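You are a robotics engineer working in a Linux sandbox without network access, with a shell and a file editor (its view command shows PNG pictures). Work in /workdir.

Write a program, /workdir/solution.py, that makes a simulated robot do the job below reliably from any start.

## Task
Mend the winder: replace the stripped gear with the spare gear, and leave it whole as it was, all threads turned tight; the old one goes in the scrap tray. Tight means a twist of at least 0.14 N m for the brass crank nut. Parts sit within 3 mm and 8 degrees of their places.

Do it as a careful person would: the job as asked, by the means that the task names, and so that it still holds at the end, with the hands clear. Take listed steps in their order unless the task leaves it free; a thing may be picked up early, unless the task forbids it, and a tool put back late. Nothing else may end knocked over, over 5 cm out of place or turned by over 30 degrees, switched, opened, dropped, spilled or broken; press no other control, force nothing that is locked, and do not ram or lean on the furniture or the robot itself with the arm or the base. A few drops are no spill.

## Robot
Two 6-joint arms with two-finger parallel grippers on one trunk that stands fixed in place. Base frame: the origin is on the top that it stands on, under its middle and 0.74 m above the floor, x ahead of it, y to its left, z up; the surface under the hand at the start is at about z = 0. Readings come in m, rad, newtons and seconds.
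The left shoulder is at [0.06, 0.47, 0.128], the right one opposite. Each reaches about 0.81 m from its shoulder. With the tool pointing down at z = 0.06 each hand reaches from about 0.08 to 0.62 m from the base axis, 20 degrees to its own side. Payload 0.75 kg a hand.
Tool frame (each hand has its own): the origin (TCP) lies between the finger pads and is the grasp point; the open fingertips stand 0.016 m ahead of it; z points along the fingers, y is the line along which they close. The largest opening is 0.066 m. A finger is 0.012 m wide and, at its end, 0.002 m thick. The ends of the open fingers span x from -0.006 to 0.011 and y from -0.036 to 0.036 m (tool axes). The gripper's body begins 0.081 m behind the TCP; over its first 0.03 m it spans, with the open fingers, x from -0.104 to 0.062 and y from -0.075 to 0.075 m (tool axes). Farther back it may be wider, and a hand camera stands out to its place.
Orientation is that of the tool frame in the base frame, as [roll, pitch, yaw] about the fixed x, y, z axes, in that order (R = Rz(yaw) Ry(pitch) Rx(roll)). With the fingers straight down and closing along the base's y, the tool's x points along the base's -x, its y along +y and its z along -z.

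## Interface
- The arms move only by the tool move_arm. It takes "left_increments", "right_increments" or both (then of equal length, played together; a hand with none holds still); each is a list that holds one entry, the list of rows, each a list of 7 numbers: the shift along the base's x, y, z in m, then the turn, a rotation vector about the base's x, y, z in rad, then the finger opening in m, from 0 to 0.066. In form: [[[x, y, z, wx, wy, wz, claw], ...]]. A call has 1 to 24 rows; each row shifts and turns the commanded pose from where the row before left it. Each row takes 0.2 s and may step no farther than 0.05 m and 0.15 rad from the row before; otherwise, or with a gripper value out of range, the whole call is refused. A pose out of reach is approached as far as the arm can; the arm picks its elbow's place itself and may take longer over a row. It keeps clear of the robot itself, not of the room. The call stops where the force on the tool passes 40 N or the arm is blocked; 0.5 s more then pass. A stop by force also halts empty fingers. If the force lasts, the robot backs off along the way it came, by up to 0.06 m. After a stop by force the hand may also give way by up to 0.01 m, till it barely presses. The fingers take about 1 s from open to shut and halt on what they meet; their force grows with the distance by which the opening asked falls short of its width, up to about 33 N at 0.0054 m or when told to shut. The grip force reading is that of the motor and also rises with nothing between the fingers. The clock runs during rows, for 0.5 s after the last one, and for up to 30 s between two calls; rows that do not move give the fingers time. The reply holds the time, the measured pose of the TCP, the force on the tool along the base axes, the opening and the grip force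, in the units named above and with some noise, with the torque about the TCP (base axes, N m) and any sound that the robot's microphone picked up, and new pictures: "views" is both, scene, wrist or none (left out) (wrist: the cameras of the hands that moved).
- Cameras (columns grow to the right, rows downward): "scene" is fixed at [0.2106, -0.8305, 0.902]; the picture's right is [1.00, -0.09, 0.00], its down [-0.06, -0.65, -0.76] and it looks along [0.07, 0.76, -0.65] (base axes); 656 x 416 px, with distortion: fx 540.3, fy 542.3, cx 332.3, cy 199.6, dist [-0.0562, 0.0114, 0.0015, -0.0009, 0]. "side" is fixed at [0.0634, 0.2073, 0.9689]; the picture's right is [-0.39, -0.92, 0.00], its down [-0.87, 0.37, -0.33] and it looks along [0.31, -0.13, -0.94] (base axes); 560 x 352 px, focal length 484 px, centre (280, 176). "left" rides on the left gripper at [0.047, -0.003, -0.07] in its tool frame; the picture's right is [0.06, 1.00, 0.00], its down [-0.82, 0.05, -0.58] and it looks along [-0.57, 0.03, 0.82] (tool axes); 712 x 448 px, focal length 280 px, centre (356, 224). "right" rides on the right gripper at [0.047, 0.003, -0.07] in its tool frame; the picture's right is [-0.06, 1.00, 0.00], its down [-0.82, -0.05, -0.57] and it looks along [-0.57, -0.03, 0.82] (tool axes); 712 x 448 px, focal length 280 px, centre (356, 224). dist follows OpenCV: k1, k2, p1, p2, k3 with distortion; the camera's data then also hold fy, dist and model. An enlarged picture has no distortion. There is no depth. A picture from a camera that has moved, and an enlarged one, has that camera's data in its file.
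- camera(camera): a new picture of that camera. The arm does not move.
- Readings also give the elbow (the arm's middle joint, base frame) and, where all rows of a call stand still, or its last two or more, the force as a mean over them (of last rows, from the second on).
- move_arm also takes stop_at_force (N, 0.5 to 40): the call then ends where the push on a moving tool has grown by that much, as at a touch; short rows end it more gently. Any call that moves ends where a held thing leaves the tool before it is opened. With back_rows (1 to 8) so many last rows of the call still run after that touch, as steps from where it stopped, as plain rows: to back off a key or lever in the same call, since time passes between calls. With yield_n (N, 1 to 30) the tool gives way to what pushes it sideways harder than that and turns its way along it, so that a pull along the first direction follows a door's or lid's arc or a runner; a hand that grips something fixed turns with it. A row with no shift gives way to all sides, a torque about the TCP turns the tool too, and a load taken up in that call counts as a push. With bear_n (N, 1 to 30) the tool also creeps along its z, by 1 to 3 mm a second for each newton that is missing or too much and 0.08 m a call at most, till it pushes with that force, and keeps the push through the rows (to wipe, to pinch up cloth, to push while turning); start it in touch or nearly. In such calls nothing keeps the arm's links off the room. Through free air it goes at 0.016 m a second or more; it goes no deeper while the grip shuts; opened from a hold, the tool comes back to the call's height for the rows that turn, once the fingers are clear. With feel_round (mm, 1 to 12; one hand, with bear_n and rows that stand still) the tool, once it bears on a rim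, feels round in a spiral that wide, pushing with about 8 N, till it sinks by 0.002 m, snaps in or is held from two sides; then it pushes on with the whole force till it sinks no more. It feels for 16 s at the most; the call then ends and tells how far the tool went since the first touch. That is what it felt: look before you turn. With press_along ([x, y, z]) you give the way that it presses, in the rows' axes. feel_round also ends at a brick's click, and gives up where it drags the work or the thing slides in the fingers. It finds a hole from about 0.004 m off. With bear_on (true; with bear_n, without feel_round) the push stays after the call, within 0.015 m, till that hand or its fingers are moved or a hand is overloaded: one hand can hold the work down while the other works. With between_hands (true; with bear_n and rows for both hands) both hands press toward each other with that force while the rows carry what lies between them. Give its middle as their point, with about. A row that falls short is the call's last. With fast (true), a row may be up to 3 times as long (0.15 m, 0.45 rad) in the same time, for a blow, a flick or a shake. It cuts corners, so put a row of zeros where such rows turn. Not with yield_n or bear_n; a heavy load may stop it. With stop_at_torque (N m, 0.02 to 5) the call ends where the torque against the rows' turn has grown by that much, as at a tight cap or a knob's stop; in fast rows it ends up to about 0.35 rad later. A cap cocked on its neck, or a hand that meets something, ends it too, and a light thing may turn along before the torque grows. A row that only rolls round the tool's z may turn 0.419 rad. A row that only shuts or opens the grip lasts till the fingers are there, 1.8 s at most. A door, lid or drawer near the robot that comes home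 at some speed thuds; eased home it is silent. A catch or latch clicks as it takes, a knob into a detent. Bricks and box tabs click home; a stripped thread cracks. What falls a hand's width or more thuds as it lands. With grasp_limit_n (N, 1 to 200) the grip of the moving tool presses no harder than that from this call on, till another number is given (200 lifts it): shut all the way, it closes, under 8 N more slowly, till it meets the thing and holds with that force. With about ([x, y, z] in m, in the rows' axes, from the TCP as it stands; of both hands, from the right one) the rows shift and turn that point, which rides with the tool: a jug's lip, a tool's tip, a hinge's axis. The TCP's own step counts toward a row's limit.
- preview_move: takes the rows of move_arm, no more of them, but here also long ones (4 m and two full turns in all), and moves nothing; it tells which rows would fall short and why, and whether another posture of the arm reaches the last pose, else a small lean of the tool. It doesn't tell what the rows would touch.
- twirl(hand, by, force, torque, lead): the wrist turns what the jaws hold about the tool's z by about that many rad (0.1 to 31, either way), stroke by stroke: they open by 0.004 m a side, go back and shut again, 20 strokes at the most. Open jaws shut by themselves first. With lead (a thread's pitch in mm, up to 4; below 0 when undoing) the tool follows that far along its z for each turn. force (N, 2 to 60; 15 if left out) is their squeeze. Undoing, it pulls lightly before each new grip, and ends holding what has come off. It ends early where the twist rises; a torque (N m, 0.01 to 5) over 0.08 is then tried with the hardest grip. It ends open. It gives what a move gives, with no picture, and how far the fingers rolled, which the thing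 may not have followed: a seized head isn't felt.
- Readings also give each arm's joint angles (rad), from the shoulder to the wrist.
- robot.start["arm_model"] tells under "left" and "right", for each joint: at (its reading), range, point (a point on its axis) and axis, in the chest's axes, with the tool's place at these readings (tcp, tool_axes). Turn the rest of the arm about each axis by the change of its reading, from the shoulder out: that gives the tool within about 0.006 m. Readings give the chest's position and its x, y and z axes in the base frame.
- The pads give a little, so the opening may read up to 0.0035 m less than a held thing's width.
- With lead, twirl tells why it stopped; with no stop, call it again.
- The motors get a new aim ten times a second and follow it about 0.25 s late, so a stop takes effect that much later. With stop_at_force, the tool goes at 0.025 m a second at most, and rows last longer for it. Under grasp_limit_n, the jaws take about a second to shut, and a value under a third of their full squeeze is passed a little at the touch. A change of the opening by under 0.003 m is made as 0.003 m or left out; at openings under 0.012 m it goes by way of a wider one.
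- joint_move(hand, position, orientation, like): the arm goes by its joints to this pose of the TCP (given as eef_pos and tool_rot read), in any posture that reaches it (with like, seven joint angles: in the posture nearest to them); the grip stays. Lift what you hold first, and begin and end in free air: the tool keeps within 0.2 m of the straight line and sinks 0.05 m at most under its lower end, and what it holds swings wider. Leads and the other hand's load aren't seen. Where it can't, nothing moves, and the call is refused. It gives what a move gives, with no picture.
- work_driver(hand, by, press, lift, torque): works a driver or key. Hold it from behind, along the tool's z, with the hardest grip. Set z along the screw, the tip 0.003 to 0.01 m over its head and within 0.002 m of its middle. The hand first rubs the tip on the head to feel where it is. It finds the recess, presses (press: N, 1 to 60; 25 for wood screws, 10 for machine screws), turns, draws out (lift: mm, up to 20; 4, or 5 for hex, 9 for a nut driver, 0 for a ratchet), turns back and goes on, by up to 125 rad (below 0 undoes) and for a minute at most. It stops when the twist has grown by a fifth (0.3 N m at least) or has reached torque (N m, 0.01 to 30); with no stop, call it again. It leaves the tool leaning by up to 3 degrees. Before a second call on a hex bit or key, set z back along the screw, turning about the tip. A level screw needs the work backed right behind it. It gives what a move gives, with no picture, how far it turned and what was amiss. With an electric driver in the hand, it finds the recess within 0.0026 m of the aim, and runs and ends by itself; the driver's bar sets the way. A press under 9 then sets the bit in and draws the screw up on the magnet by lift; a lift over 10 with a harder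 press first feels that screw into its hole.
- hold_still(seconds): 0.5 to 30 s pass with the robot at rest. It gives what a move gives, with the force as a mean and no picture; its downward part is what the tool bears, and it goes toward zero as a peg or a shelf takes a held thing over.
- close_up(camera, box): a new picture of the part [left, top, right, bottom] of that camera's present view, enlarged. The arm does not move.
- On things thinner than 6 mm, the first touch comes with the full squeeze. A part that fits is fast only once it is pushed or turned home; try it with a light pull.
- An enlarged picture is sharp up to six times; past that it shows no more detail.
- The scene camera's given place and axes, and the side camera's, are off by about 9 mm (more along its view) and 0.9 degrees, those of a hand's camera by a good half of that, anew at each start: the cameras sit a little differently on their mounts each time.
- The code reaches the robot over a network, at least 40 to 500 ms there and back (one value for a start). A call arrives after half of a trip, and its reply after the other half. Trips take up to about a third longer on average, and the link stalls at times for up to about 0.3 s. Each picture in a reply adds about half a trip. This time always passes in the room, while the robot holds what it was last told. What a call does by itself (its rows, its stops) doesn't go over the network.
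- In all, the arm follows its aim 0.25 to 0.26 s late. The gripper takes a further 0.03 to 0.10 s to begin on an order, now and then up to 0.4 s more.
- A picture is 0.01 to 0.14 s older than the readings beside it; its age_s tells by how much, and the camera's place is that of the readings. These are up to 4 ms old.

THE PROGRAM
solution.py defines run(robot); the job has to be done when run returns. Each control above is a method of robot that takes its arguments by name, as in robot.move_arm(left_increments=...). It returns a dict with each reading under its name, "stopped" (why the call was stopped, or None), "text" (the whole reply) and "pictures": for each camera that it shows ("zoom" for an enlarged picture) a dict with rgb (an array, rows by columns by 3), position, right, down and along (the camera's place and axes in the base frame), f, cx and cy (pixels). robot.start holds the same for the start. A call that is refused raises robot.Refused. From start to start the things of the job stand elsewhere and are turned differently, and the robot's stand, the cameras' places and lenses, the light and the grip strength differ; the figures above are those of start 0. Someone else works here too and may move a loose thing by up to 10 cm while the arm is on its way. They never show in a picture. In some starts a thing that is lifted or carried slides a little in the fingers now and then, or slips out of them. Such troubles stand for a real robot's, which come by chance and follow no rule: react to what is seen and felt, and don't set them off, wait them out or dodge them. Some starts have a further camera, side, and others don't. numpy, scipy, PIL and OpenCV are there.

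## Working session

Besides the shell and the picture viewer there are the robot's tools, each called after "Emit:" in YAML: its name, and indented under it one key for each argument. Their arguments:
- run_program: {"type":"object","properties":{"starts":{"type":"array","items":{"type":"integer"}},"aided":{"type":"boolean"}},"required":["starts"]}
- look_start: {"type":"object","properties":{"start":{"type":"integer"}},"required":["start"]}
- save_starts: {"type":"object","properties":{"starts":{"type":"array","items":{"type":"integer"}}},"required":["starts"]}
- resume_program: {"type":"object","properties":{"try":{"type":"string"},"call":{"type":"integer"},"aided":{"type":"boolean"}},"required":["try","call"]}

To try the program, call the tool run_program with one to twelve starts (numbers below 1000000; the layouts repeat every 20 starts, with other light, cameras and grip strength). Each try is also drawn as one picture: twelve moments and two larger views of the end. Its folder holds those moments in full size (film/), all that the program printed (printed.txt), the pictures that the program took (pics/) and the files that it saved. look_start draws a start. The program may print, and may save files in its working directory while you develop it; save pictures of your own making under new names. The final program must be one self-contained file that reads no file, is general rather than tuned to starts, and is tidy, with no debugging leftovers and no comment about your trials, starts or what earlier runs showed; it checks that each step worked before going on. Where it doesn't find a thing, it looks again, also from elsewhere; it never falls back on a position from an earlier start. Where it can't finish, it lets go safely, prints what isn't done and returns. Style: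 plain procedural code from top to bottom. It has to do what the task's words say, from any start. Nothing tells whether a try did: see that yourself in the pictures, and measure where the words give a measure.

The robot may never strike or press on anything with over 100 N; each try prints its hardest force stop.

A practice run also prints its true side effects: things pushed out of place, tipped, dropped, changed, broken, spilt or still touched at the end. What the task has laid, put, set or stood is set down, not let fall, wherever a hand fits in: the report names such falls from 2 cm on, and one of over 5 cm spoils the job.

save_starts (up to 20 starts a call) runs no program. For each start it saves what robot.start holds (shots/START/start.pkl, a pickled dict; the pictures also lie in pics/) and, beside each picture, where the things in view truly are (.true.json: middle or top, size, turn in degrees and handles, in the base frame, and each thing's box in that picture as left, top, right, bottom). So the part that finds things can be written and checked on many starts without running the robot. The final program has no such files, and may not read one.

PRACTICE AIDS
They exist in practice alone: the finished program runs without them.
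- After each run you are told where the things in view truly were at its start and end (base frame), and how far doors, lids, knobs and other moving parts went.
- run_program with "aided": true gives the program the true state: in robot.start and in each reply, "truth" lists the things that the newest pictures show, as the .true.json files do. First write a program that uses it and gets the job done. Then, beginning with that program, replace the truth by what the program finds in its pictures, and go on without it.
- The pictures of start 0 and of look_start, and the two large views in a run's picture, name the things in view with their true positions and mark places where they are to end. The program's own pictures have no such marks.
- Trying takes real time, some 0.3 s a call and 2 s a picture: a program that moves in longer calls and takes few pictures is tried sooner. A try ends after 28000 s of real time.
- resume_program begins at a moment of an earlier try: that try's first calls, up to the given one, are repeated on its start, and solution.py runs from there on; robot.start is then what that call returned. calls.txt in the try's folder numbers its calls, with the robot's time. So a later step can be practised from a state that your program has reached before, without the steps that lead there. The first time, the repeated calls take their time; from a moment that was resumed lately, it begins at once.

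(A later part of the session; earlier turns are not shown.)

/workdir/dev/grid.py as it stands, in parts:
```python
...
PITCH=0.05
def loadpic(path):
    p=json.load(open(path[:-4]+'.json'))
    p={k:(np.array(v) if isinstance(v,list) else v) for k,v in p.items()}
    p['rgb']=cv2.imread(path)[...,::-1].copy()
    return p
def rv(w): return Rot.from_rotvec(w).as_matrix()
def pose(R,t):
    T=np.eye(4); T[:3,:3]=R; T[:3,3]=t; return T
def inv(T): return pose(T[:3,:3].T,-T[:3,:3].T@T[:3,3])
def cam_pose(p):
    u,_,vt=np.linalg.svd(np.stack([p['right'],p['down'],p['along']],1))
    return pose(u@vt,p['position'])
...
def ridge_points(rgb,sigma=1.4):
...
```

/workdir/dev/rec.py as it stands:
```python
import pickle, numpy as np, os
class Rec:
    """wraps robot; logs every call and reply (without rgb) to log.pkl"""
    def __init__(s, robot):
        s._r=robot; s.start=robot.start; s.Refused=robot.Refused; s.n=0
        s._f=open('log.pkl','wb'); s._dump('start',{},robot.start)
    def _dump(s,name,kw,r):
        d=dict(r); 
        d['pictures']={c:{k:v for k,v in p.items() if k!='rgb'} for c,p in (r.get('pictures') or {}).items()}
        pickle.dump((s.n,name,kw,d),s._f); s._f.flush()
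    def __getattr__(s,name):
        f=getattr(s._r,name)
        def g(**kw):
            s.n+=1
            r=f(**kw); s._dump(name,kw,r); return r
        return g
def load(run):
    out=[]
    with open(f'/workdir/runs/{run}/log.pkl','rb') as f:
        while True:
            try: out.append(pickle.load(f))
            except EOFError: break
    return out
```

View /workdir/tmp/m1.png

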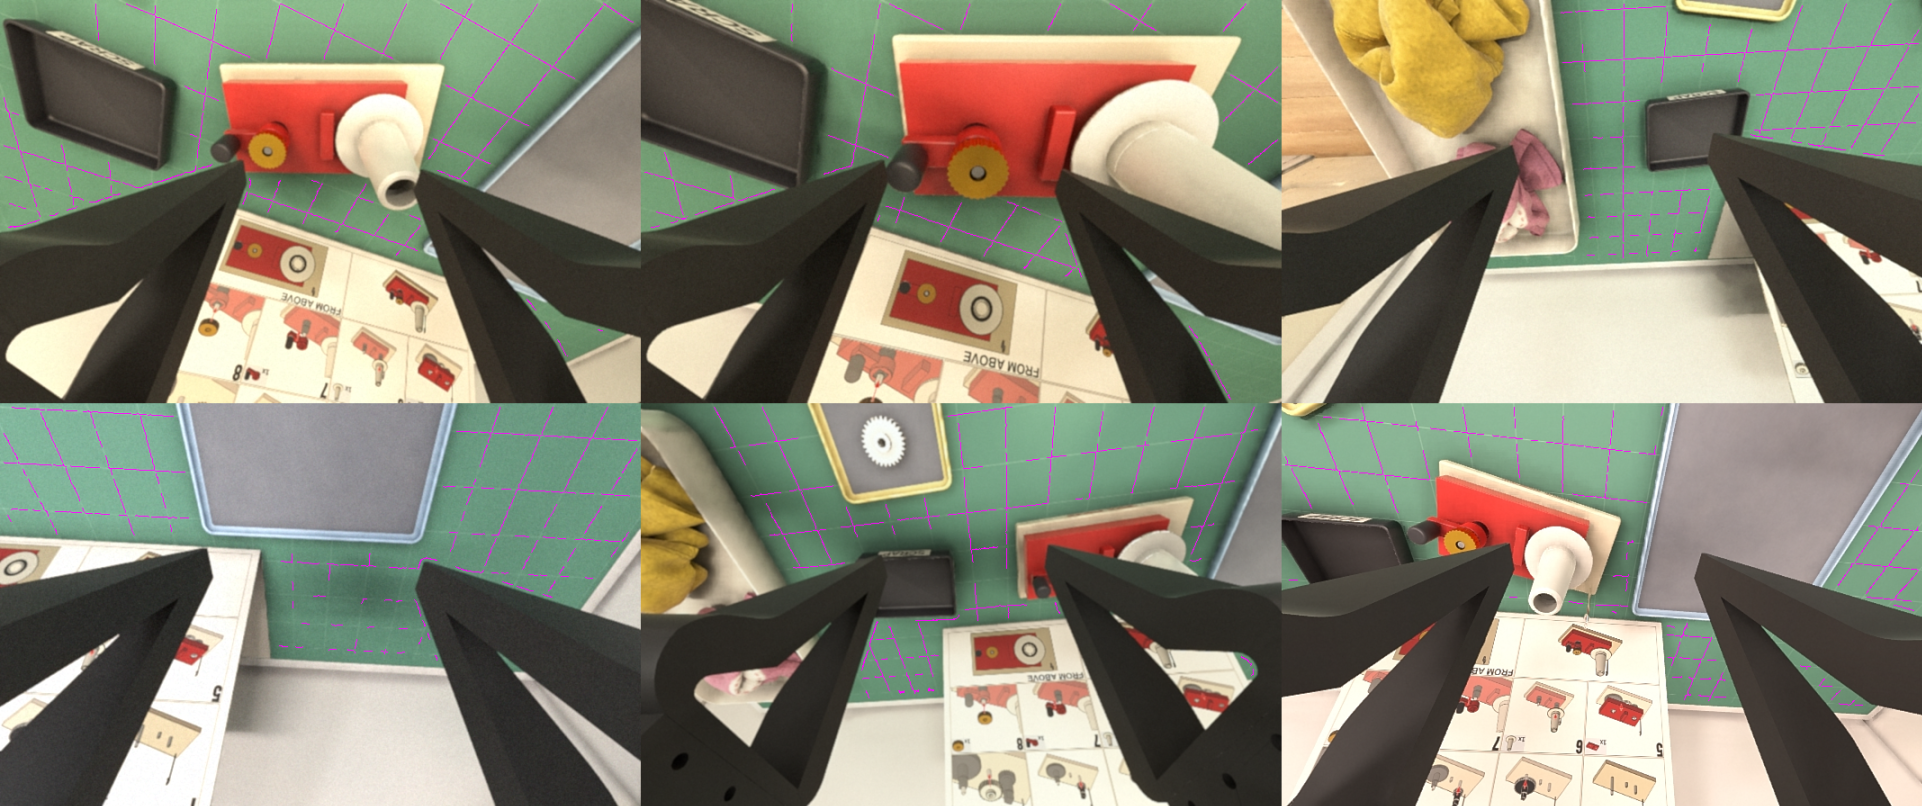

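```bash
cd /workdir/dev; cat >> grid.py <<'E'
def rays(p,uv):
    uv=np.atleast_2d(uv)
    return np.column_stack([(uv[:,0]-p['cx']+0.5)/p['f'],(uv[:,1]-p['cy']+0.5)/p['f'],np.ones(len(uv))])
def grid_terms(p,T,D,N,pitch=PITCH):
    """for each ridge point: pixel distance to the nearest grid line of its family, and its Jacobian"""
    R,c=T[:3,:3],T[:3,3]
    Dw=D@R.T; Tw=np.column_stack([-N[:,1],N[:,0],np.zeros(len(N))])@R.T
    ok=Dw[:,2]<-0.25
    s=-c[2]/np.minimum(Dw[:,2],-0.25)
    X=c+s[:,None]*Dw
    t=Tw-Dw*(Tw[:,2]/np.minimum(Dw[:,2],-0.25))[:,None]
    t/=np.linalg.norm(t,axis=1)[:,None]
    fam=(np.abs(t[:,0])>np.abs(t[:,1])).astype(int)
    i=np.arange(len(D))
    ok&=np.abs(t[i,fam])<0.3
    Q=X.copy(); Q[i,fam]=np.round(X[i,fam]/pitch)*pitch
    E=np.zeros_like(Q); E[i,1-fam]=1
    n=np.cross(Q-c,E); nc=n@R; k=p['f']/np.hypot(nc[:,0],nc[:,1])
    r=k*np.sum(n*Dw,1)
    J=np.column_stack([k[:,None]*np.cross(Dw,n),-k[:,None]*np.cross(E,Dw)])
    return r,J,ok,X,fam
def grid_refine(p,T,D,N,scales=(3,1.5,1,0.7,0.7),pitch=PITCH):
    for sc in scales:
        r,J,ok,_,_=grid_terms(p,T,D,N,pitch)
        w=ok/(1+(r/sc)**2)**2
        H=J.T@(J*w[:,None])+np.diag([1e3]*3+[1e4]*3)
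        d=-np.linalg.solve(H,J.T@(w*r))
        T=pose(rv(d[:3])@T[:3,:3],T[:3,3]+d[3:])
    r,J,ok,_,_=grid_terms(p,T,D,N,pitch)
    return T,H,np.mean(ok&(np.abs(r)<1.0)),np.sqrt(np.average(r**2,weights=ok*(np.abs(r)<1)+1e-12))
def grid_search(p,T,D,N):
    R=T[:3,:3]; c=T[:3,3].copy()
    L=np.cross(D,np.column_stack([-N[:,1],N[:,0],np.zeros(len(N))])); L/=np.linalg.norm(L,axis=1)[:,None]
    for sc in (0.12,0.08,0.05,0.04,0.03,0.03):
        Lw=L@R.T; fam=np.argmin(np.abs(Lw[:,:2]),1); r=Lw[np.arange(len(L)),fam]
        J=np.cross(Lw,np.eye(3)[fam]); w=1/(1+(r/sc)**2)**2
        R=rv(-np.linalg.solve(J.T@(J*w[:,None])+np.eye(3),J.T@(w*r)))@R
    best=(-1,)
    k=max(1,len(D)//500); Ds,Ns=D[::k],N[::k]
    hs=c[2]+np.arange(-0.03,0.0301,0.002)
    steps=np.radians([-2,-1,0,1,2])
    for a in steps:
        for b in steps:
            Rk=rv([a,b,0])@R
            _,_,ok,X,fam=grid_terms(p,pose(Rk,[0,0,1]),Ds,Ns)
            ok&=np.hypot(X[:,0],X[:,1])<1.6
            z=[np.exp(2j*np.pi/PITCH*hs[:,None]*X[ok&(fam==f),f]).sum(1) for f in (0,1)]
            sc=np.abs(z[0])+np.abs(z[1]); j=np.argmax(sc)
            if sc[j]>best[0]: best=(sc[j],Rk,hs[j],-np.angle([z[0][j],z[1][j]])*PITCH/2/np.pi)
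    _,R,h,ph=best
    xy=c[:2]+(ph-c[:2]+PITCH/2)%PITCH-PITCH/2
    return pose(R,[*xy,h])
def grid_pose(p,T=None):
    if T is None: T=cam_pose(p)
    P,N=ridge_points(p['rgb']); D=rays(p,P)
    return grid_refine(p,grid_search(p,T,D,N),D,N,(4,3,2,1.5,1,0.7,0.7,0.5))+(len(P),)
E
python3 -c "
from grid import *
import glob,time
np.set_printoptions(precision=2,suppress=True,linewidth=200)
for f in sorted(glob.glob('../runs/005_start0/pics/*left.png'))+[f'../shots/{i}/pics/000_{h}.png' for i in range(20) for h in ('left','right')]:
    p=loadpic(f); t=time.time(); T0=cam_pose(p); T,H,fr,rms,n=grid_pose(p)
    sd=np.sqrt(np.diag(np.linalg.inv(H)))*0.5
    print(f[-22:].replace('/pics/000','').replace('.png',''),(T[:3,3]*1000).round(),'dp',((T[:3,3]-T0[:3,3])*1000).round(1),'dr',np.degrees(Rot.from_matrix(T[:3,:3]@T0[:3,:3].T).as_rotvec()),round(fr,2),round(rms,2),n,(sd[3:]*1000).max().round(2),round(time.time()-t,2))
"
```

```text
art0_left [384. 357. 321.] dp [15.1 16.1 -0.6] dr [-1.84 -0.81 -1.28] 0.84 0.3 2453 0.14 0.03
art0/pics/003_left [308. 254. 320.] dp [12.6 18.5 -0.9] dr [-2.01 -0.06 -1.16] 0.92 0.32 3961 0.1 0.03
art0/pics/017_left [305. 204. 292.] dp [12.2 18.  -0.9] dr [-2.1   0.09 -1.24] 0.92 0.34 3905 0.09 0.03
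art0/pics/020_left [301.  97. 272.] dp [15.5 13.8  1.8] dr [-2.33  0.35 -1.25] 0.82 0.33 2967 0.09 0.03
art0/pics/022_left [320. 143. 252.] dp [12.6 17.  -0.1] dr [-2.12  0.22 -1.18] 0.88 0.3 2985 0.07 0.03
art0/pics/024_left [335. 189. 239.] dp [12.9 19.6 -1. ] dr [-2.06  0.11 -1.01] 0.83 0.34 3922 0.05 0.03
art0/pics/027_left [402. 198. 249.] dp [15.3 23.4 -1.1] dr [-2.16 -0.23 -1.04] 0.81 0.29 3878 0.06 0.03
art0/pics/029_left [463. 110. 249.] dp [ 19.4 -26.9  -0.4] dr [-2.25 -0.41 -1.16] 0.82 0.31 3159 0.07 0.03
art0/pics/032_left [348. 112. 249.] dp [12.7 18.8 -0.3] dr [-2.14  0.2  -1.35] 0.92 0.3 3024 0.06 0.03
art0/pics/034_left [342.  55. 192.] dp [15.9 13.8  2. ] dr [-2.34  0.31 -1.12] 0.76 0.35 1847 0.07 0.02
art0/pics/036_left [341.  56. 249.] dp [15.7 14.7  1.6] dr [-2.37  0.35 -1.36] 0.79 0.32 2342 0.1 0.03
art0/pics/039_left [367.  25. 244.] dp [19.4 13.6  2.4] dr [-2.34  0.23 -1.28] 0.87 0.34 3797 0.06 0.03
art0/pics/041_left [222.  42. 238.] dp [14.8 12.8  2.6] dr [-2.29  0.84 -0.98] 0.86 0.35 3713 0.07 0.03
art0/pics/043_left [220.  46. 176.] dp [15.1 12.1  3.3] dr [-2.28  0.78 -0.87] 0.84 0.43 3440 0.06 0.03
art0/pics/046_left [166.  39. 110.] dp [13.6 12.   0.6] dr [-1.39  1.86 -1.01] 0.76 0.41 3048 0.04 0.03
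art0/pics/049_left [188.  45. 157.] dp [14.2 12.   2.4] dr [-2.14  0.85 -0.85] 0.8 0.44 3434 0.05 0.03
art0/pics/051_left [189.  46. 158.] dp [14.3 12.2  2.2] dr [-2.2   0.83 -0.85] 0.79 0.42 3619 0.05 0.03
art0/pics/054_left [189.  46. 158.] dp [14.3 12.3  2.2] dr [-2.2   0.83 -0.84] 0.78 0.39 3796 0.05 0.03
art0/pics/056_left [189.  46. 159.] dp [14.3 12.2  2.3] dr [-2.24  0.88 -0.83] 0.78 0.36 4094 0.04 0.03
ts/0_left [384. 357. 321.] dp [15.1 16.1 -0.6] dr [-1.84 -0.81 -1.28] 0.84 0.3 2453 0.14 0.03
s/0_right [257. -17. 361.] dp [17.  21.2  3.9] dr [-1.13 -1.54  0.85] 0.86 0.3 2631 0.12 0.02
ts/1_left [247. 176. 385.] dp [ 13.  -37.4  -2. ] dr [ 1.15 -1.3   0.58] 0.82 0.34 3810 0.14 0.03
s/1_right [327. -26. 316.] dp [22.8 22.6 -5.2] dr [-2.07 -0.05 -1.15] 0.85 0.3 3853 0.09 0.03
ts/2_left [254. 179. 380.] dp [ 16.9 -29.7   4.3] dr [ 0.54 -1.22 -2.11] 0.84 0.35 2424 0.17 0.03
s/2_right [262. -42. 329.] dp [ 19.8 -27.6   8.7] dr [-0.16 -0.22 -3.34] 0.82 0.35 2756 0.11 0.03
ts/3_left [317. 198. 324.] dp [ 16.1 -32.    2.9] dr [ 1.29 -2.46 -0.6 ] 0.67 0.31 2562 0.15 0.02
s/3_right [222. -11. 316.] dp [-20.5  13.3  -4. ] dr [-0.62  3.38  1.6 ] 0.79 0.31 2413 0.11 0.03
ts/4_left [241. 139. 320.] dp [-22.9 -28.4  -1.3] dr [-0.43  1.25  2.23] 0.84 0.32 2163 0.09 0.02
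s/4_right [311. -97. 327.] dp [24.8 20.2  6.1] dr [-0.78  1.06 -5.05] 0.86 0.31 1924 0.16 0.03
ts/5_left [360. 360. 319.] dp [17.4 20.  -2.4] dr [ 2.78 -1.7  -1.88] 0.87 0.3 4007 0.1 0.03
s/5_right [260.  -5. 314.] dp [17.8 20.7 -5.6] dr [-1.16 -0.84 -0.99] 0.87 0.34 3786 0.09 0.03
ts/6_left [317. 246. 325.] dp [14.3 18.   4.8] dr [-2.19 -1.35  1.64] 0.78 0.35 2188 0.15 0.02
s/6_right [259. -23. 372.] dp [18.  19.4 11. ] dr [-0.29  0.81  1.03] 0.84 0.31 2016 0.18 0.02
ts/7_left [367. 490. 362.] dp [17.7 22.5  4.3] dr [ 1.57 -1.82 -4.01] 0.88 0.27 2065 0.25 0.02
s/7_right [ 258. -430.  356.] dp [-23.4  16.6  -6.7] dr [ 0.83 -1.26  0.62] 0.89 0.32 2555 0.17 0.03
ts/8_left [364. 440. 308.] dp [-22.1  24.9 -12.7] dr [-1.85  1.36 -0.97] 0.87 0.33 2630 0.14 0.03
s/8_right [ 227. -443.  396.] dp [-26.7  25.   -1. ] dr [ 0.95 -0.75 -2.58] 0.74 0.31 951 0.58 0.03
ts/9_left [224. 186. 343.] dp [-34.2   8.3  -7.3] dr [-0.04 -3.42  1.28] 0.76 0.33 2617 0.14 0.03
s/9_right [317. -46. 324.] dp [16.9 22.4  4.6] dr [-3.32 -1.39  4.83] 0.77 0.31 2322 0.12 0.03
s/10_left [257.  48. 320.] dp [14.5 20.7  0.8] dr [ 0.5   0.79 -0.68] 0.74 0.34 3322 0.12 0.03
/10_right [ 298. -239.  318.] dp [22.1 25.  -4.6] dr [-0.25 -0.39  1.4 ] 0.77 0.32 3534 0.1 0.03
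s/11_left [218. 213. 351.] dp [-29.3  17.8  -0.8] dr [-0.98  0.57  2.93] 0.73 0.33 2614 0.17 0.03
/11_right [307. -90. 334.] dp [19.  19.  12.9] dr [-0.22  0.75  2.89] 0.84 0.29 2369 0.13 0.03
s/12_left [232. 193. 321.] dp [-28.4  18.8  -0.7] dr [ 2.21 -3.08 -0.04] 0.74 0.33 1787 0.23 0.02
/12_right [257. -62. 331.] dp [ 15.2 -33.7  11. ] dr [2.75 0.1  1.9 ] 0.82 0.33 2266 0.12 0.03
s/13_left [282. 241. 376.] dp [ 15.5 -34.3   8.3] dr [-0.12 -3.17  0.73] 0.81 0.33 3865 0.14 0.03
/13_right [206. -86. 365.] dp [-31.4 -26.6   5.2] dr [-0.8   1.02 -1.36] 0.79 0.33 2298 0.17 0.03
s/14_left [219. 320. 411.] dp [-20.3  17.8  -0.9] dr [ 1.19  0.36 -1.13] 0.86 0.28 2866 0.14 0.03
/14_right [ 223. -443.  395.] dp [-30.4  23.4  -1.6] dr [1.08 2.93 3.41] 0.76 0.37 1311 0.51 0.03
s/15_left [278. 439. 402.] dp [ 24.9 -27.8   6.6] dr [ 3.18  1.53 -0.91] 0.82 0.25 2544 0.19 0.03
/15_right [ 274. -272.  423.] dp [21.8 17.4  2.4] dr [ 1.11  1.74 -5.35] 0.81 0.29 1116 0.45 0.02
s/16_left [315. 206. 320.] dp [ 20.2 -32.3  -0.6] dr [ 4.43 -1.72 -1.49] 0.75 0.27 3192 0.1 0.03
/16_right [315. -65. 331.] dp [17.  17.4 10.9] dr [3.06 3.93 0.76] 0.81 0.29 3284 0.1 0.03
s/17_left [261. 177. 388.] dp [ 24.2 -32.5  -1.6] dr [ 1.71 -0.03  0.67] 0.78 0.34 3229 0.16 0.03
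/17_right [260. -16. 335.] dp [20.  24.2 -5.8] dr [ 0.14 -0.82 -0.08] 0.76 0.35 3259 0.14 0.03
s/18_left [286. 154. 363.] dp [ 25.9 -21.2   2.3] dr [-0.65  2.58 -0.29] 0.83 0.35 1263 0.39 0.03
/18_right [318. -75. 313.] dp [ 13.4 -22.   -7.3] dr [-0.06 -2.07 -1.82] 0.82 0.33 3055 0.11 0.03
s/19_left [217.  57. 308.] dp [-23.9  20.4 -11.4] dr [ 0.91 -1.06 -1.17] 0.79 0.32 3157 0.09 0.03
/19_right [ 337. -380.  378.] dp [23.2  8.  -4.8] dr [-0.1   0.29  3.02] 0.88 0.32 1495 0.26 0.03
```

```bash
cd /workdir/dev; cat > kin.py <<'E'
import numpy as np
from grid import *
JO=[0,1,3,4,5,6]
class Chain:
    def __init__(s,start,h):
        m=start['arm_model'][h]; c=np.array(start['chest position'])
        s.at=np.array(m['at'])[JO]; s.rng=np.array(m['range'])[JO]
        s.pt=np.array(m['point'])[JO]+c; s.ax=np.array(m['axis'])[JO]; s.ax/=np.linalg.norm(s.ax,axis=1)[:,None]
        s.T0=reading(start,h)
    def fk(s,q):
        T=np.eye(4); J=np.zeros((6,6)); P=[];A=[]
        for p,a,d in zip(s.pt,s.ax,q-s.at):
            P.append(T[:3,:3]@p+T[:3,3]); A.append(T[:3,:3]@a)
            R=rv(a*d); T=T@pose(R,p-R@p)
        T=T@s.T0; P=np.array(P);A=np.array(A)
        return T,np.vstack([np.cross(A,T[:3,3]-P).T,A.T]),P,A
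    def ik(s,T,q):
        q=np.array(q,float)
        for _ in range(40):
            F,J,_,_=s.fk(q); e=diff(T,F)
            if np.abs(e).max()<1e-6: break
            d=np.linalg.solve(J.T@J+1e-6*np.eye(6),J.T@e); q+=d*min(1,0.3/np.abs(d).max())
        return q
def diff(A,B): return np.r_[A[:3,3]-B[:3,3],Rot.from_matrix(A[:3,:3]@B[:3,:3].T).as_rotvec()]
def reading(r,h): return pose(Rot.from_euler('xyz',r[h+'_tool_rot']).as_matrix(),r[h+'_eef_pos'])
E
python3 -c "
from kin import *
from rec import load
np.set_printoptions(precision=2,suppress=True,linewidth=200)
L=load('005_start0'); s=L[0][3]; h='left'; C=Chain(s,h); cmd=reading(s,h); qp=C.at
for n,name,kw,r in L[1:]:
    if name=='move_arm' and h+'_increments' in kw:
        for row in kw[h+'_increments'][0]: cmd=pose(rv(row[3:6])@cmd[:3,:3],cmd[:3,3]+row[:3])
        q=np.array(r[h+'_joint angles'])[JO]; q2=C.ik(reading(r,h),q); qc=C.ik(cmd,q)
        print(n,r['time_s'],'fkerr',(np.abs(q2-q).max()*1000).round(1),'dq',((qc-qp)*1000).round(0),'q-qc',((q2-qc)*1000).round(1)); qp=qc
"
```

```text
2 4.3 fkerr 1.9 dq [ 443.    8.   -4.    2.  -15. -357.] q-qc [-10.8 -11.7   7.9   6.7  -3.1   1.2]
4 5.5 fkerr 1.4 dq [-2.  2. -3. -0.  1. -2.] q-qc [-5.9 -9.3  4.8  6.7 -2.4 -0.9]
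5 6.3 fkerr 1.6 dq [-2.  2. -3. -0.  1. -2.] q-qc [-4.1 -8.6  2.   6.8 -0.2 -1.1]
6 7.2 fkerr 2.1 dq [-2.  2. -3. -0.  1. -2.] q-qc [-2.7 -7.4  2.1  7.7  0.4 -1.6]
7 8.1 fkerr 2.0 dq [-2.  2. -3. -0.  1. -2.] q-qc [ -1.1 -10.5   5.7   7.8  -2.1   0. ]
8 8.9 fkerr 2.3 dq [-4.  5. -6. -0.  1. -4.] q-qc [-2.1 -9.7  4.8  7.8 -1.9 -1.9]
9 9.8 fkerr 1.2 dq [-4.  5. -7. -0.  1. -4.] q-qc [ -1.7 -10.9   7.4   7.8  -1.3  -1.6]
10 10.7 fkerr 1.1 dq [  7. -10.  13.   0.  -3.   7.] q-qc [-7.5 -0.9 -5.5  7.8  1.6 -7.3]
11 11.6 fkerr 1.4 dq [  7. -10.  13.   0.  -3.   7.] q-qc [ -7.3   9.1 -10.6   6.6   3.7  -7.2]
12 12.4 fkerr 1.4 dq [-0.  0. -0.  0.  0. -0.] q-qc [-7.1  8.8 -9.9  6.6  3.3 -7.1]
13 13.3 fkerr 1.9 dq [-0.  0. -0.  0. -0.  0.] q-qc [ -7.9   9.9 -10.7   8.5   5.   -7.7]
14 14.4 fkerr 2.0 dq [ 85. 124. -66.   0. -58.  84.] q-qc [ -5.4 -14.1   8.6   6.8   9.1  -5.7]
16 17.1 fkerr 2.2 dq [  70.  145. -145.    0.   -0. 1220.] q-qc [ 2.8 -6.5  6.7 -9.7  0.8 -5.9]
18 19.5 fkerr 1.8 dq [ -34.   46.   -5.   -0.  -41. -984.] q-qc [  3.7 -10.3   5.7  -1.9  -0.1   5.1]
20 21.4 fkerr 1.6 dq [ -24. -111.  168.   -0.  -57. -624.] q-qc [ -0.7  33.8 -14.8   7.4  15.    0.5]
22 23.5 fkerr 2.5 dq [ -50.   71. -107.   -0.   36. -850.] q-qc [-2.8  0.3 -6.3 16.1 18.3  0.3]
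24 25.7 fkerr 3.0 dq [ -32.  111. -175.   -0.   64. -832.] q-qc [ -0.7  20.2 -34.8  11.4  40.2   0.2]
26 29.6 fkerr 1.1 dq [ 124.  123. -206.    1.   83. 2124.] q-qc [ -2.7  -4.    5.8   3.4  -4.3 -11. ]
28 32.3 fkerr 2.5 dq [  -0.   -4.  208.    0. -204. 1150.] q-qc [  4.5  -1.3  -5.1 -14.8   6.6  -1.7]
30 33.7 fkerr 3.3 dq [   0.    4. -208.   -0.  204.    0.] q-qc [  5.9  -0.5   8.3 -16.   -3.6   2.8]
32 36.0 fkerr 2.0 dq [ 15. -31.  53.  -0. -22. 865.] q-qc [  4.7  32.9 -34.  -16.9  26.8   0.6]
34 38.3 fkerr 2.4 dq [ 207. -199.  323.    0. -123. -693.] q-qc [  3.   37.4 -14.2 -16.   11.9  14.4]
36 40.0 fkerr 2.2 dq [   0.   43.  203.    0. -246.   -0.] q-qc [  7.2  -8.7  -6.7 -21.8  14.6  11.3]
38 41.5 fkerr 1.9 dq [ 234.   36.  141. -429.  -98.  407.] q-qc [  3.8  -3.7 -10.1  -6.5  20.4   1. ]
40 43.0 fkerr 1.8 dq [-173.  -74.  -81.  429.   76. -346.] q-qc [ 12.1  31.8   4.9 -26.5   5.7  17.3]
41 44.1 fkerr 1.6 dq [ 0.  0. -0. -0.  0.  0.] q-qc [  8.3  30.3   0.4 -17.1  10.1  10.3]
43 45.5 fkerr 1.6 dq [ 0.  0. -0. -0.  0.  0.] q-qc [  8.3  28.7  -0.7 -21.2   9.4   9.6]
45 47.0 fkerr 1.6 dq [ 0.  0. -0. -0.  0.  0.] q-qc [  7.8  28.2  -1.  -19.1  10.3   8.4]
47 48.3 fkerr 1.8 dq [ 0.  0. -0. -0.  0.  0.] q-qc [  7.1  27.    0.2 -16.9   8.5   8.1]
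```

```bash
cd /workdir; cat > solution.py <<'E'
import sys; sys.path.insert(0,'/workdir/dev')
import numpy as np, time
from rec import Rec
from kin import *
np.set_printoptions(precision=2,suppress=True)
def run(robot):
    robot=Rec(robot)
    s=robot.start
    cmd={h:reading(s,h) for h in ('left','right')}
    def goT(h,T,claw=0.066,views='none',step=0.03,pad=0):
        e=diff(T,cmd[h])
        n=int(max(1,np.ceil(np.linalg.norm(e[:3])/step),np.ceil(np.linalg.norm(e[3:])/0.14)))
        r=robot.move_arm(**{h+'_increments':[[list(e/n)+[claw]]*n+[[0]*6+[claw]]*pad]},views=views)
        cmd[h]=T; return r
    def down(p,yaw): return pose(Rot.from_euler('xyz',[np.pi,0,np.pi+yaw]).as_matrix(),p)
    goT('right',down([0.3,-0.3,0.29],0))
    h='left'; C=Chain(s,h)
    T=down([0.27,0.06,0.2],-0.6); r=goT(h,T)
    T=down([0.27,0.06,0.12],-0.6); r=goT(h,T)
    q0=C.ik(T,np.array(r[h+'_joint angles'])[JO])
    for j,st in [(0,0.005),(1,0.01),(2,0.01),(3,0.01),(4,0.01),(5,0.005)]:
        seq=[2,4,6,5,4,3,2,1,0,-1,-2,-4,-6,-5,-4,-3,-2,-1,0]
        for k in seq:
            q=q0.copy(); q[j]+=k*st
            goT(h,C.fk(q)[0],views='wrist' if k in(0,6,-6,2,-2) else 'none')
    for i in range(4): robot.hold_still(seconds=3)
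    robot.camera(camera=h)
E
```

```text
(no output)
```

Emit:
run_program:
  starts: [0]

```text
start 0: the program ran to its end; ended at 127 s after 122 calls; force stops 0; side effects: none; picture: runs/006_start0/film.png
truly, at the start (base frame, m): wool winder base middle [0.356, 0.108, 0.05], turned -68.0 degrees; large black gear middle [0.375, 0.062, 0.042], turned -68.0 degrees; spare gear middle [0.253, -0.133, 0.013], turned -105.0 degrees; red gear cover middle [0.361, 0.095, 0.033], turned -68.0 degrees; white winding cone middle [0.339, 0.149, 0.097], turned -68.0 degrees; red crank middle [0.38, 0.047, 0.071], turned -68.0 degrees; brass crank nut middle [0.375, 0.062, 0.076], turned -68.0 degrees; winder scrap top [0.424, -0.112, 0.004], turned -92.0 degrees; blue tray middle [0.33, 0.437, 0.007], turned -94.0 degrees; wool winder leaflet middle [0.606, 0.211, 0.133], turned -91.0 degrees; yellow spares tray middle [0.253, -0.133, 0.007], turned -105.0 degrees; scrap tray middle [0.424, -0.112, 0.013], turned -92.0 degrees; yellow corner tile middle [0.01, 0.11, 0.012], turned -91.0 degrees
truly, at the end (base frame, m): wool winder base middle [0.356, 0.108, 0.05], turned -68.0 degrees; large black gear middle [0.375, 0.062, 0.042], turned -68.0 degrees; spare gear middle [0.253, -0.133, 0.013], turned -105.0 degrees; red gear cover middle [0.361, 0.095, 0.033], turned -68.0 degrees; white winding cone middle [0.339, 0.149, 0.097], turned -68.0 degrees; red crank middle [0.38, 0.047, 0.071], turned -68.0 degrees; brass crank nut middle [0.375, 0.062, 0.076], turned -68.0 degrees; winder scrap top [0.424, -0.112, 0.004], turned -92.0 degrees; yellow spares tray middle [0.253, -0.133, 0.007], turned -105.0 degrees; scrap tray middle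 [0.424, -0.112, 0.013], turned -92.0 degrees; yellow t-shirt middle [0.3, -0.43, 0.04], its own corners (two of the hem, then the upper outer ends) [[0.287, -0.46, 0.012], [0.296, -0.402, 0.007], [0.271, -0.344, 0.006], [0.354, -0.48, 0.006]], the middle of its top edge [0.304, -0.387, 0.051], 17% lying open; yellow corner tile middle [0.01, 0.11, 0.012], turned -91.0 degrees; cream sewing basket middle [0.402, -0.422, 0.028], turned -90.0 degrees; pink t-shirt middle [0.503, -0.425, 0.037], its own corners (two of the hem, then the upper outer ends) [[0.459, -0.426, 0.006], [0.504, -0.439, 0.006], [0.553, -0.503, 0.006], [0.495, -0.322, 0.009]], the middle of its top edge [0.553, -0.396, 0.007], 20% lying open; wool winder leaflet middle [0.606, 0.211, 0.133], turned -91.0 degrees; red point tile middle [0.01, 0.31, 0.012], turned 131.0 degrees
```

```bash
cd /workdir/dev; cat > an1.py <<'E'
from kin import *
from rec import load
import glob,sys
np.set_printoptions(precision=1,suppress=True,linewidth=200)
run=sys.argv[1]
L=load(run); s=L[0][3]; h='left'; C=Chain(s,h); cmd=reading(s,h); q0=None
pics=sorted(glob.glob(f'../runs/{run}/pics/*_left.png'))[1:]; E0=None
for n,name,kw,r in L[1:]:
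    if name=='move_arm' and h+'_increments' in kw or name=='hold_still':
        if name=='move_arm':
            for row in kw[h+'_increments'][0]: cmd=pose(rv(row[3:6])@cmd[:3,:3],cmd[:3,3]+row[:3])
        q=np.array(r[h+'_joint angles'])[JO]; q2=C.ik(reading(r,h),q); qc=C.ik(cmd,q)
        if n==3: q0=qc
        if q0 is None: continue
        j=np.argmax(np.abs(qc-q0)); ex=''
        if h in r['pictures']:
            p=loadpic(pics.pop(0)); T0=cam_pose(p); T=grid_pose(p)[0]; e=diff(T,T0)*1000
            if E0 is None: E0=e
            ex=e-E0
        print(n,j,int(round((qc-q0)[j]*1000)),'q',((q2-q0)*1000).round(0).astype(int),ex)
E
python3 an1.py 006_start0
```

```text
3 0 0 q [  0 -14  -1  -2   3   3] 
4 0 10 q [ 10 -13   8  -3  -7   5] [0. 0. 0. 0. 0. 0.]
5 0 20 q [ 18 -14  11   0  -9   2] 
6 0 30 q [ 29 -14  13  -2 -10   3] [-0.4  0.2 -0.4 -0.  -0.1  0.4]
7 0 25 q [ 29 -14  14  -2 -10   1] 
8 0 20 q [ 27 -12  11  -3  -8   3] 
9 0 15 q [ 21 -13  13  -4 -10   2] 
10 0 10 q [ 16 -12  12  -4  -9   3] [-0.3  0.2 -0.2  0.  -0.1 -0.3]
11 0 5 q [ 11 -12  12  -4  -9   0] 
12 2 0 q [  7 -12  13  -5  -9   2] [-0.6 -0.3 -0.2  0.3 -0.  -1.2]
13 0 -5 q [ -1 -11  11  -4  -6   5] 
14 0 -10 q [ -4 -11  12  -4  -6   2] [ 0.1 -0.1 -0.2 -0.3 -0.  -0.3]
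15 0 -20 q [-13 -10  11  -5  -6   3] 
16 0 -30 q [-23 -10  11  -5  -6   3] [-0.2  0.   0.1 -0.3 -0.4 -1.4]
17 0 -25 q [-23 -10  11  -5  -6   3] 
18 0 -20 q [-20 -10  11  -5  -7   5] 
19 0 -15 q [-17 -11  14  -4 -11   3] 
20 0 -10 q [-11 -10  12  -5  -8   4] [ 0.1  0.2  0.1 -0.3 -0.3 -0.7]
21 0 -5 q [ -6 -10  13  -6 -10   6] 
22 2 0 q [ -1 -10  12  -6  -9   5] [-0.1 -0.1 -0.2 -0.1 -0.3 -0.3]
23 1 20 q [ 0  4 12 -3 -9 -3] [-0.3 -0.1  0.4 -1.1 -0.3 -0.5]
24 1 40 q [ 0 22 12 -2 -9 -1] 
25 1 60 q [  0  41  13  -2 -10  -1] [-0.2 -0.1  0.2 -0.8  0.5  0.6]
26 1 50 q [ 0 43 12 -3 -7 -1] 
27 1 40 q [ 0 42 12 -3 -8 -1] 
28 1 30 q [ 1 43 13 -3 -9  0] 
29 1 20 q [ 1 43 12 -4 -7  1] [-0.2 -0.1 -0.  -0.2  0.4  0.6]
30 1 10 q [ 1 40 11 -4 -3  1] 
31 2 0 q [ 1 29 12 -4 -4  1] [-0.1 -0.1 -0.1  0.   0.1  0.5]
32 1 -10 q [ 2 16 10 -4 -4  2] 
33 1 -20 q [ 1  4 12 -3 -8  1] [-0.2 -0.1 -0.3  0.1 -0.2 -0.3]
34 1 -40 q [  1 -14  10  -3  -6   1] 
35 1 -60 q [  2 -32  11  -4  -4   2] [ 0.2  0.1 -0.5  2.   0.3 -0.6]
36 1 -50 q [  1 -33  10  -5  -4   1] 
37 1 -40 q [  1 -33  10  -3  -5   0] 
38 1 -30 q [  1 -33  10  -3  -4   1] 
39 1 -20 q [  1 -34  11  -4  -7   1] [-0.4 -0.  -0.   0.2 -0.9 -0.8]
40 1 -10 q [  2 -23   8  -5  -4   2] 
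41 2 0 q [  2 -14   8  -4  -3   2] [ 0.   0.2 -0.  -0.3 -0.3 -0.7]
42 2 20 q [  2 -13  22  -4  -5   2] [-0.2 -0.   0.1 -1.  -0.5 -0.1]
43 2 40 q [  1 -13  50  -2  -8   0] 
44 2 60 q [  1 -14  70  -6  -9   4] [-0.2 -0.4  0.3 -2.2 -0.6  0.8]
45 2 50 q [  1 -13  69  -5  -8   3] 
46 2 40 q [  1 -11  53  -4  -2   3] 
47 2 30 q [  1 -11  52  -5  -6   4] 
48 2 20 q [  1 -11  37  -4  -6   4] [-0.2  0.1 -0.3  0.7  0.4  0.4]
49 2 10 q [  1 -11  27  -3  -4   3] 
50 2 0 q [  2 -11  24  -4  -6   4] [-0.2  0.  -0.1 -0.3 -0.6 -0.5]
51 2 -10 q [  2 -10  10  -4  -6   4] 
52 2 -20 q [  2 -10  -2  -4  -5   4] [-0.3  0.2 -0.1 -0.2 -0.8 -0.7]
53 2 -40 q [  1 -10 -21  -1  -4   3] 
54 2 -60 q [  2  -8 -40  -3  -4   3] [-0.1  0.4  0.   1.5 -0.5 -0.9]
55 2 -50 q [  2  -9 -38  -2  -8   3] 
56 2 -40 q [  1  -8 -35  -2  -5   2] 
57 2 -30 q [  2  -8 -26  -4  -5   4] 
58 2 -20 q [  1  -9 -14  -3  -9   3] [-0.1  0.2  0.1  0.  -0.3 -0.7]
59 2 -10 q [ 1 -8 -6 -3 -8  3] 
60 2 0 q [ 1 -8  4 -3 -8  3] [-0.1 -0.1  0.  -0.7 -0.7 -0.5]
61 3 20 q [ 1 -8  6 12 -8  3] [-0.1  0.1  0.1 -0.2 -1.7 -0.4]
62 3 40 q [ 1 -9  8 32 -8  3] 
63 3 60 q [ 1 -9  9 52 -6  2] [ 0.5  0.   0.3  0.1 -3.2  0.4]
64 3 50 q [ 2 -9  9 52 -7  2] 
65 3 40 q [ 1 -9 10 38 -8  3] 
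66 3 30 q [ 2 -8 10 28 -7  4] 
67 3 20 q [ 1 -8 10 19 -7  4] [ 0.  -0.3  0.2 -0.2 -0.4  0. ]
68 3 10 q [ 2 -8 12 10 -9  3] 
69 2 0 q [ 2 -8 12 -1 -8  4] [-0.2  0.   0.  -0.1 -0.1 -0.1]
70 3 -10 q [ 2 -7 11 -8 -7  4] 
71 3 -20 q [  1  -8  13 -21  -9   1] [-0.4 -0.2 -0.  -0.3  2.2 -0.7]
72 3 -40 q [  2  -7  11 -42  -7   3] 
73 3 -60 q [  2  -8  12 -63  -9   2] [-0.2  0.2 -0.3  0.9  3.  -1.8]
74 3 -50 q [  2  -6  11 -57  -7   3] 
75 3 -40 q [  2  -8  12 -48  -9   2] 
76 3 -30 q [  2  -6   9 -38  -5   3] 
77 3 -20 q [  2  -7  12 -28  -8   3] [-0.1  0.1 -0.4  0.7  0.6 -1.2]
78 3 -10 q [  2  -6  10 -16  -6   2] 
79 2 0 q [ 2 -7 12 -7 -7  1] [-0.2  0.  -0.2  0.5 -0.5 -0.7]
80 4 20 q [ 1 -6 11 -4  6  1] [-0.3  0.  -0.1 -0.8 -0.1 -0.4]
81 4 40 q [ 2 -5  9 -5 30  2] 
82 4 60 q [ 3 -6 12 -5 46  2] [-0.1 -0.1 -0.5 -3.5 -0.6 -0.1]
83 4 50 q [ 2 -6 11 -4 50  1] 
84 4 40 q [ 2 -6 12 -4 40  2] 
85 4 30 q [ 2 -6 10 -3 32  2] 
86 4 20 q [ 2 -5 10 -4 21  2] [-0.3  0.1 -0.2 -0.2  0.4 -0.1]
87 4 10 q [ 2 -6 11 -4 10  2] 
88 2 0 q [ 2 -6 12 -4  0  2] [-0.1  0.  -0.3 -0.4  0.3 -0.1]
89 4 -10 q [ 2 -5 10 -3 -8  2] 
90 4 -20 q [  2  -5  10  -3 -22   2] [-0.1  0.1 -0.  -0.4 -0.2 -0. ]
91 4 -40 q [  2  -5  11  -6 -45   3] 
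92 4 -60 q [  2  -4   9  -3 -61   4] [-0.1  0.3  0.   0.8 -1.2 -0.4]
93 4 -50 q [  2  -4  10  -3 -63   2] 
94 4 -40 q [  2  -4   9  -4 -47   2] 
95 4 -30 q [  3  -4  10  -1 -41   4] 
96 4 -20 q [  1  -5  11  -1 -34   1] [ 0.4 -0.2 -0.3 -3.  -3.4 -0.3]
97 4 -10 q [  1  -4  11  -3 -26   2] 
98 2 0 q [  2  -3   9  -3 -10   2] [-0.1  0.3 -0.2 -0.1 -0.1 -0.2]
99 5 10 q [  2  -4  11  -3 -10   9] [-0.   0.1 -0.1 -0.3 -0.  -0.5]
100 5 20 q [ 2 -4 11 -3 -9 13] 
101 5 30 q [ 2 -4 12 -3 -9 25] [-0.3  0.  -0.1 -0.2 -0.4 -0.6]
102 5 25 q [  2  -5  13  -3 -11  26] 
103 5 20 q [ 1 -4 12 -2 -9 25] 
104 5 15 q [ 1 -4 12 -2 -9 17] 
105 5 10 q [ 1 -4 12 -2 -9 10] [-0.3  0.1  0.1 -0.2 -0.2  0.3]
106 5 5 q [ 1 -4 12 -2 -9 10] 
107 2 0 q [  1  -5  14   0 -11   2] [-0.1  0.  -0.2  0.2  0.1 -0.1]
108 5 -5 q [  2  -4  13  -2 -10   4] 
109 5 -10 q [  0  -4  13   1 -10  -7] [-0.2 -0.1  0.1 -0.2 -0.3 -0.3]
110 5 -20 q [  0  -4  14   1 -10 -17] 
111 5 -30 q [  1  -4  13  -1  -9 -28] [-0.2  0.  -0.3 -0.1 -0.4 -0.3]
112 5 -25 q [  1  -4  13  -1 -10 -28] 
113 5 -20 q [  1  -4  14  -1 -10 -24] 
114 5 -15 q [  1  -4  14  -1 -10 -24] 
115 5 -10 q [  1  -4  14  -4 -10 -13] [-0.2  0.3 -0.1 -0.2 -0.7 -1.6]
116 5 -5 q [  0  -3  13  -1  -9 -12] 
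117 2 0 q [ 0 -3 13 -1 -9 -9] [-0.1 -0.  -0.2 -0.2 -0.3 -0.3]
118 2 0 q [ 0 -3 13 -1 -9 -9] 
119 2 0 q [ 0 -4 14 -1 -9 -9] 
120 2 0 q [  0  -4  13  -1  -9 -10] 
121 2 0 q [-1 -2 11  0 -6 -8] 
```

```bash
cd /workdir/dev; cat > an2.py <<'E'
from kin import *
from rec import load
import glob,sys
np.set_printoptions(precision=2,suppress=True,linewidth=200)
A=[];B=[]
for run in ['005_start0','006_start0']:
  L=load(run); s=L[0][3]; h='left'; C=Chain(s,h); cmd=reading(s,h)
  for n,name,kw,r in L[1:]:
    if name=='move_arm' and h+'_increments' in kw:
        for row in kw[h+'_increments'][0]: cmd=pose(rv(row[3:6])@cmd[:3,:3],cmd[:3,3]+row[:3])
        q=np.array(r[h+'_joint angles'])[JO]; q2=C.ik(reading(r,h),q); qc=C.ik(cmd,q)
        J=C.fk(q2)[1]; tau=J.T@np.r_[r[h+'_wrist_force'],r[h+'_moment']]
        A.append((q2-qc)*1000);B.append(tau)
        if (run=='006_start0' and 22<n<48) or (run=='005_start0' and n>36): print(n,A[-1].round(0),tau)
A=np.array(A);B=np.array(B)
for j in range(6):
    c=np.polyfit(A[:,j],B[:,j],1); print(j,c*[1000,1],np.std(B[:,j]-np.polyval(c,A[:,j])),np.std(B[:,j]))
print([l[3]['text'] for l in L if l[1]=='hold_still'][0][:600])
E
python3 an2.py
```

```text
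38 [  4.  -4. -10.  -6.  20.   1.] [ 0.33 -2.45 -1.87 -0.33  0.13  0.03]
40 [ 12.  32.   5. -26.   6.  17.] [ 0.53  3.08  1.66  0.23 -0.52  0.01]
41 [  8.  30.   0. -17.  10.  10.] [ 0.28  2.98  1.75  0.06 -0.44  0.02]
43 [  8.  29.  -1. -21.   9.  10.] [ 0.17  0.48 -3.79  0.14 -2.74  0.01]
45 [  8.  28.  -1. -19.  10.   8.] [ 0.26  1.03 -2.48  0.03 -2.07  0.03]
47 [  7.  27.   0. -17.   8.   8.] [-0.06  0.97 -2.62 -0.12 -2.18  0.01]
23 [  0. -16.  12.  -3.  -9.  -3.] [-0.09 -0.92  0.8   0.01  1.01  0.  ]
24 [ -0. -18.  12.  -2.  -9.  -1.] [-0.26 -1.33 -0.29 -0.15  0.36  0.  ]
25 [ -0. -19.  13.  -2. -10.  -1.] [ 0.39 -1.79 -0.68  0.04  0.39 -0.02]
26 [-0. -7. 12. -3. -7. -1.] [-0.15  0.84  3.56 -0.02  2.02 -0.02]
27 [-0.  2. 12. -3. -8. -1.] [ 0.24 -0.77 -2.41  0.08 -1.22 -0.02]
28 [ 1. 13. 13. -3. -9.  0.] [-0.25  1.67  0.91 -0.07 -0.41 -0.  ]
29 [ 1. 23. 12. -4. -7.  1.] [-0.68  2.08 -0.42 -0.21 -1.45 -0.01]
30 [ 1. 30. 11. -4. -3.  1.] [ 0.18  3.49  1.74 -0.05 -0.68 -0.06]
31 [ 1. 29. 12. -4. -4.  1.] [-0.04  2.94  1.12  0.06 -0.9   0.01]
32 [ 2. 26. 10. -4. -4.  2.] [-0.05  1.61 -1.73  0.07 -2.04  0.04]
33 [ 1. 24. 12. -3. -8.  1.] [-0.22  0.61 -3.48 -0.03 -2.68 -0.02]
34 [ 1. 26. 10. -3. -6.  1.] [ 0.32  1.48 -1.72  0.21 -2.07 -0.02]
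35 [ 2. 28. 11. -4. -4.  2.] [-0.26  2.89  0.77 -0.04 -1.07  0.03]
36 [ 1. 17. 10. -5. -4.  1.] [-0.3   0.9  -1.63 -0.06 -1.5  -0.02]
37 [ 1.  7. 10. -3. -5.  0.] [ 0.09  1.12  0.65  0.09  0.03 -0.03]
38 [ 1. -3. 10. -3. -4.  1.] [ 0.13  0.36  1.96 -0.02  1.28  0.04]
39 [  1. -14.  11.  -4.  -7.   1.] [-0.18 -0.68  1.91 -0.    1.87  0.03]
40 [  2. -13.   8.  -5.  -4.   2.] [-0.01 -0.73  0.89 -0.02  1.08  0.03]
41 [  2. -14.   8.  -4.  -3.   2.] [ 0.   -0.41  1.28  0.02  1.24  0.01]
42 [  2. -13.   2.  -4.  -5.   2.] [ 0.23 -2.63 -2.2  -0.04 -0.54 -0.04]
43 [  1. -13.  10.  -2.  -8.   0.] [ 0.1  -2.01 -2.42 -0.   -0.64  0.02]
44 [  1. -14.  10.  -6.  -9.   4.] [-0.28 -2.16 -2.39 -0.07 -0.58  0.02]
45 [  1. -13.  19.  -5.  -8.   3.] [ 0.26  1.12  3.87  0.02  2.37 -0.01]
46 [  1. -11.  13.  -4.  -2.   3.] [0.23 1.16 4.2  0.04 2.55 0.02]
47 [  1. -11.  22.  -5.  -6.   4.] [-0.01  1.54  4.63  0.05  3.04  0.03]
0 [21.16 -0.01] 0.29452665155856694 0.30156894749702823
1 [45.39  0.05] 1.1577232209398634 1.2875298590087223
2 [70.88 -0.13] 2.3773360631634985 2.447929664816581
3 [3.47 0.02] 0.13614189969921195 0.13768261076084626
4 [9.08 0.45] 1.511234321066132 1.5128979827018856
5 [ 2.62 -0.01] 0.029242082740405982 0.030989943369249665
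time_s: 115.5
left_eef_pos: [0.2695, 0.0616, 0.1178]
left_tool_rot: [3.14, 0.0, 2.532]
left_wrist_force: [-1.2, 1.3, -1.1]
left_mean force: [-0.58, 0.78, -0.36]
left_moment: [-0.1, -0.12, -0.03]
left_grip_width: 0.0661
left_grasp_force: 0.0
left_joint angles: [1.098, 0.38, 0.0, 1.415, -0.002, 1.347, 0.489]
left_elbow: [0.1359, 0.3221, 0.3839]
right_eef_pos: [0.2995, -0.3029, 0.2964]
right_tool_rot: [3.129, -0.002, 3.138]
right_wrist_force: [1.3, 0.4, 0.6]
right_mean force: [0.54, 0.25, 0.14]
right_moment: [0.01, 0.01, 0.04]
right_grip_width: 0.0661
right_grasp_force: 0.2
right_joint angles: [0
```

```bash
cd /workdir/dev; cat > an3.py <<'E'
from kin import *
from rec import load
import glob,sys
np.set_printoptions(precision=2,suppress=True,linewidth=200)
rows=[];ys=[];tags=[]
def sk(v): return np.array([[0,-v[2],v[1]],[v[2],0,-v[0]],[-v[1],v[0],0]])
for run in ['005_start0','006_start0']:
  L=load(run); s=L[0][3]; h='left'; C=Chain(s,h); q=C.at
  M=inv(reading(s,h))@cam_pose(s['pictures'][h])
  pics=sorted(glob.glob(f'../runs/{run}/pics/*_left.png'))
  for n,name,kw,r in L:
    if h+'_joint angles' in r: q=np.array(r[h+'_joint angles'])[JO]
    if h in r['pictures']:
        p=loadpic(pics.pop(0)); T0=cam_pose(p); T=grid_pose(p,pose(T0[:3,:3],T0[:3,3]+[.015,.015,0]))[0]
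        if run[2]=='6' and n%5: continue
        q=C.ik(T0@inv(M),q); F,J,P,A=C.fk(q); c=T0[:3,3]; R=F[:3,:3]
        Jc=np.vstack([np.cross(A,c-P).T,A.T])
        lever=lambda x:np.einsum('ij,ij->i',np.cross(x-P,[0,0,-1.]),A)
        g=lever(P[4]*0.5+F[:3,3]*0.5); 
        Z=np.zeros((3,3))
        rows.append(dict(j=Jc,m=np.block([[R,Z],[Z,R]]),b=np.block([[np.eye(3),-sk(c)],[Z,np.eye(3)]]),g=(Jc*g)[:,1:5],s=Jc*(q-C.at),c=np.hstack([Jc*np.cos(q),Jc*np.sin(q)])))
        ys.append(diff(T,T0)); tags.append(n)
W=np.tile([1e3]*3+[300]*3,len(ys)); y=np.concatenate(ys)
for use in ['jmb','jmbg','jmbs','jmbgs','jmbc']:
    X=np.vstack([np.hstack([r[k] for k in use]) for r in rows])
    x=np.linalg.solve((X*W[:,None]**2).T@X+np.eye(X.shape[1])*(0.15/0.03)**2,X.T@(W**2*y))
    res=(y-X@x).reshape(-1,6)*1000
    print(use,'rms',res.std(0),'max',np.abs(res).max(0)); print((x*1000).round(1))
E
python3 an3.py
```

```text
jmb rms [0.17 0.25 0.31 0.79 1.02 0.86] max [0.38 0.58 1.03 2.14 4.21 2.47]
[ -6.4  -0.9  -5.   20.2 -25.  -13.8   3.2  -4.    1.5  -0.6   3.6  14.   13.9  20.    2.1  -2.7   4.    1.1]
jmbg rms [0.17 0.25 0.31 0.79 0.62 0.84] max [0.38 0.6  1.05 2.07 1.36 2.54]
[ -6.6   2.  -10.6  20.4 -25.4 -14.    3.2  -3.9   2.6  -0.4   3.4  14.2  14.   20.    3.5  -2.9   3.5   1.2  -4.3  19.9 105.   -8.9]
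jmbs rms [0.16 0.24 0.32 0.78 0.57 0.83] max [0.37 0.61 1.02 2.05 1.31 2.81]
[ -6.5   0.8  -5.5  20.4 -25.  -14.    3.2  -3.9   2.8  -0.3   3.4  14.2  14.   19.9   3.7  -3.1   3.3   1.1  -0.3  -1.9  -1.1 -11.2  -1.1  -0.4]
jmbgs rms [0.16 0.24 0.31 0.79 0.57 0.83] max [0.37 0.61 1.03 1.96 1.28 2.83]
[ -6.5  -4.3  -5.8  20.5 -24.7 -14.    3.2  -4.    2.7  -0.3   3.4  14.2  14.   20.    3.5  -3.1   3.2   1.1  13.7   0.3   0.5  -1.3  -0.3  -5.2  -0.6 -11.1  -0.9  -0.4]
jmbc rms [0.17 0.24 0.31 0.78 0.58 0.77] max [0.4  0.68 1.02 2.03 1.34 2.72]
[ -5.5 -13.1   4.1  29.4 -14.6 -13.7   3.3  -4.    3.   -0.3   3.5  13.8  13.6  19.9   4.1  -3.5   3.4   0.3  -0.9  13.7  -1.4  -9.4   0.3  -0.4  -1.7   2.3  -9.2  -9.4 -10.7  -0.8]
```

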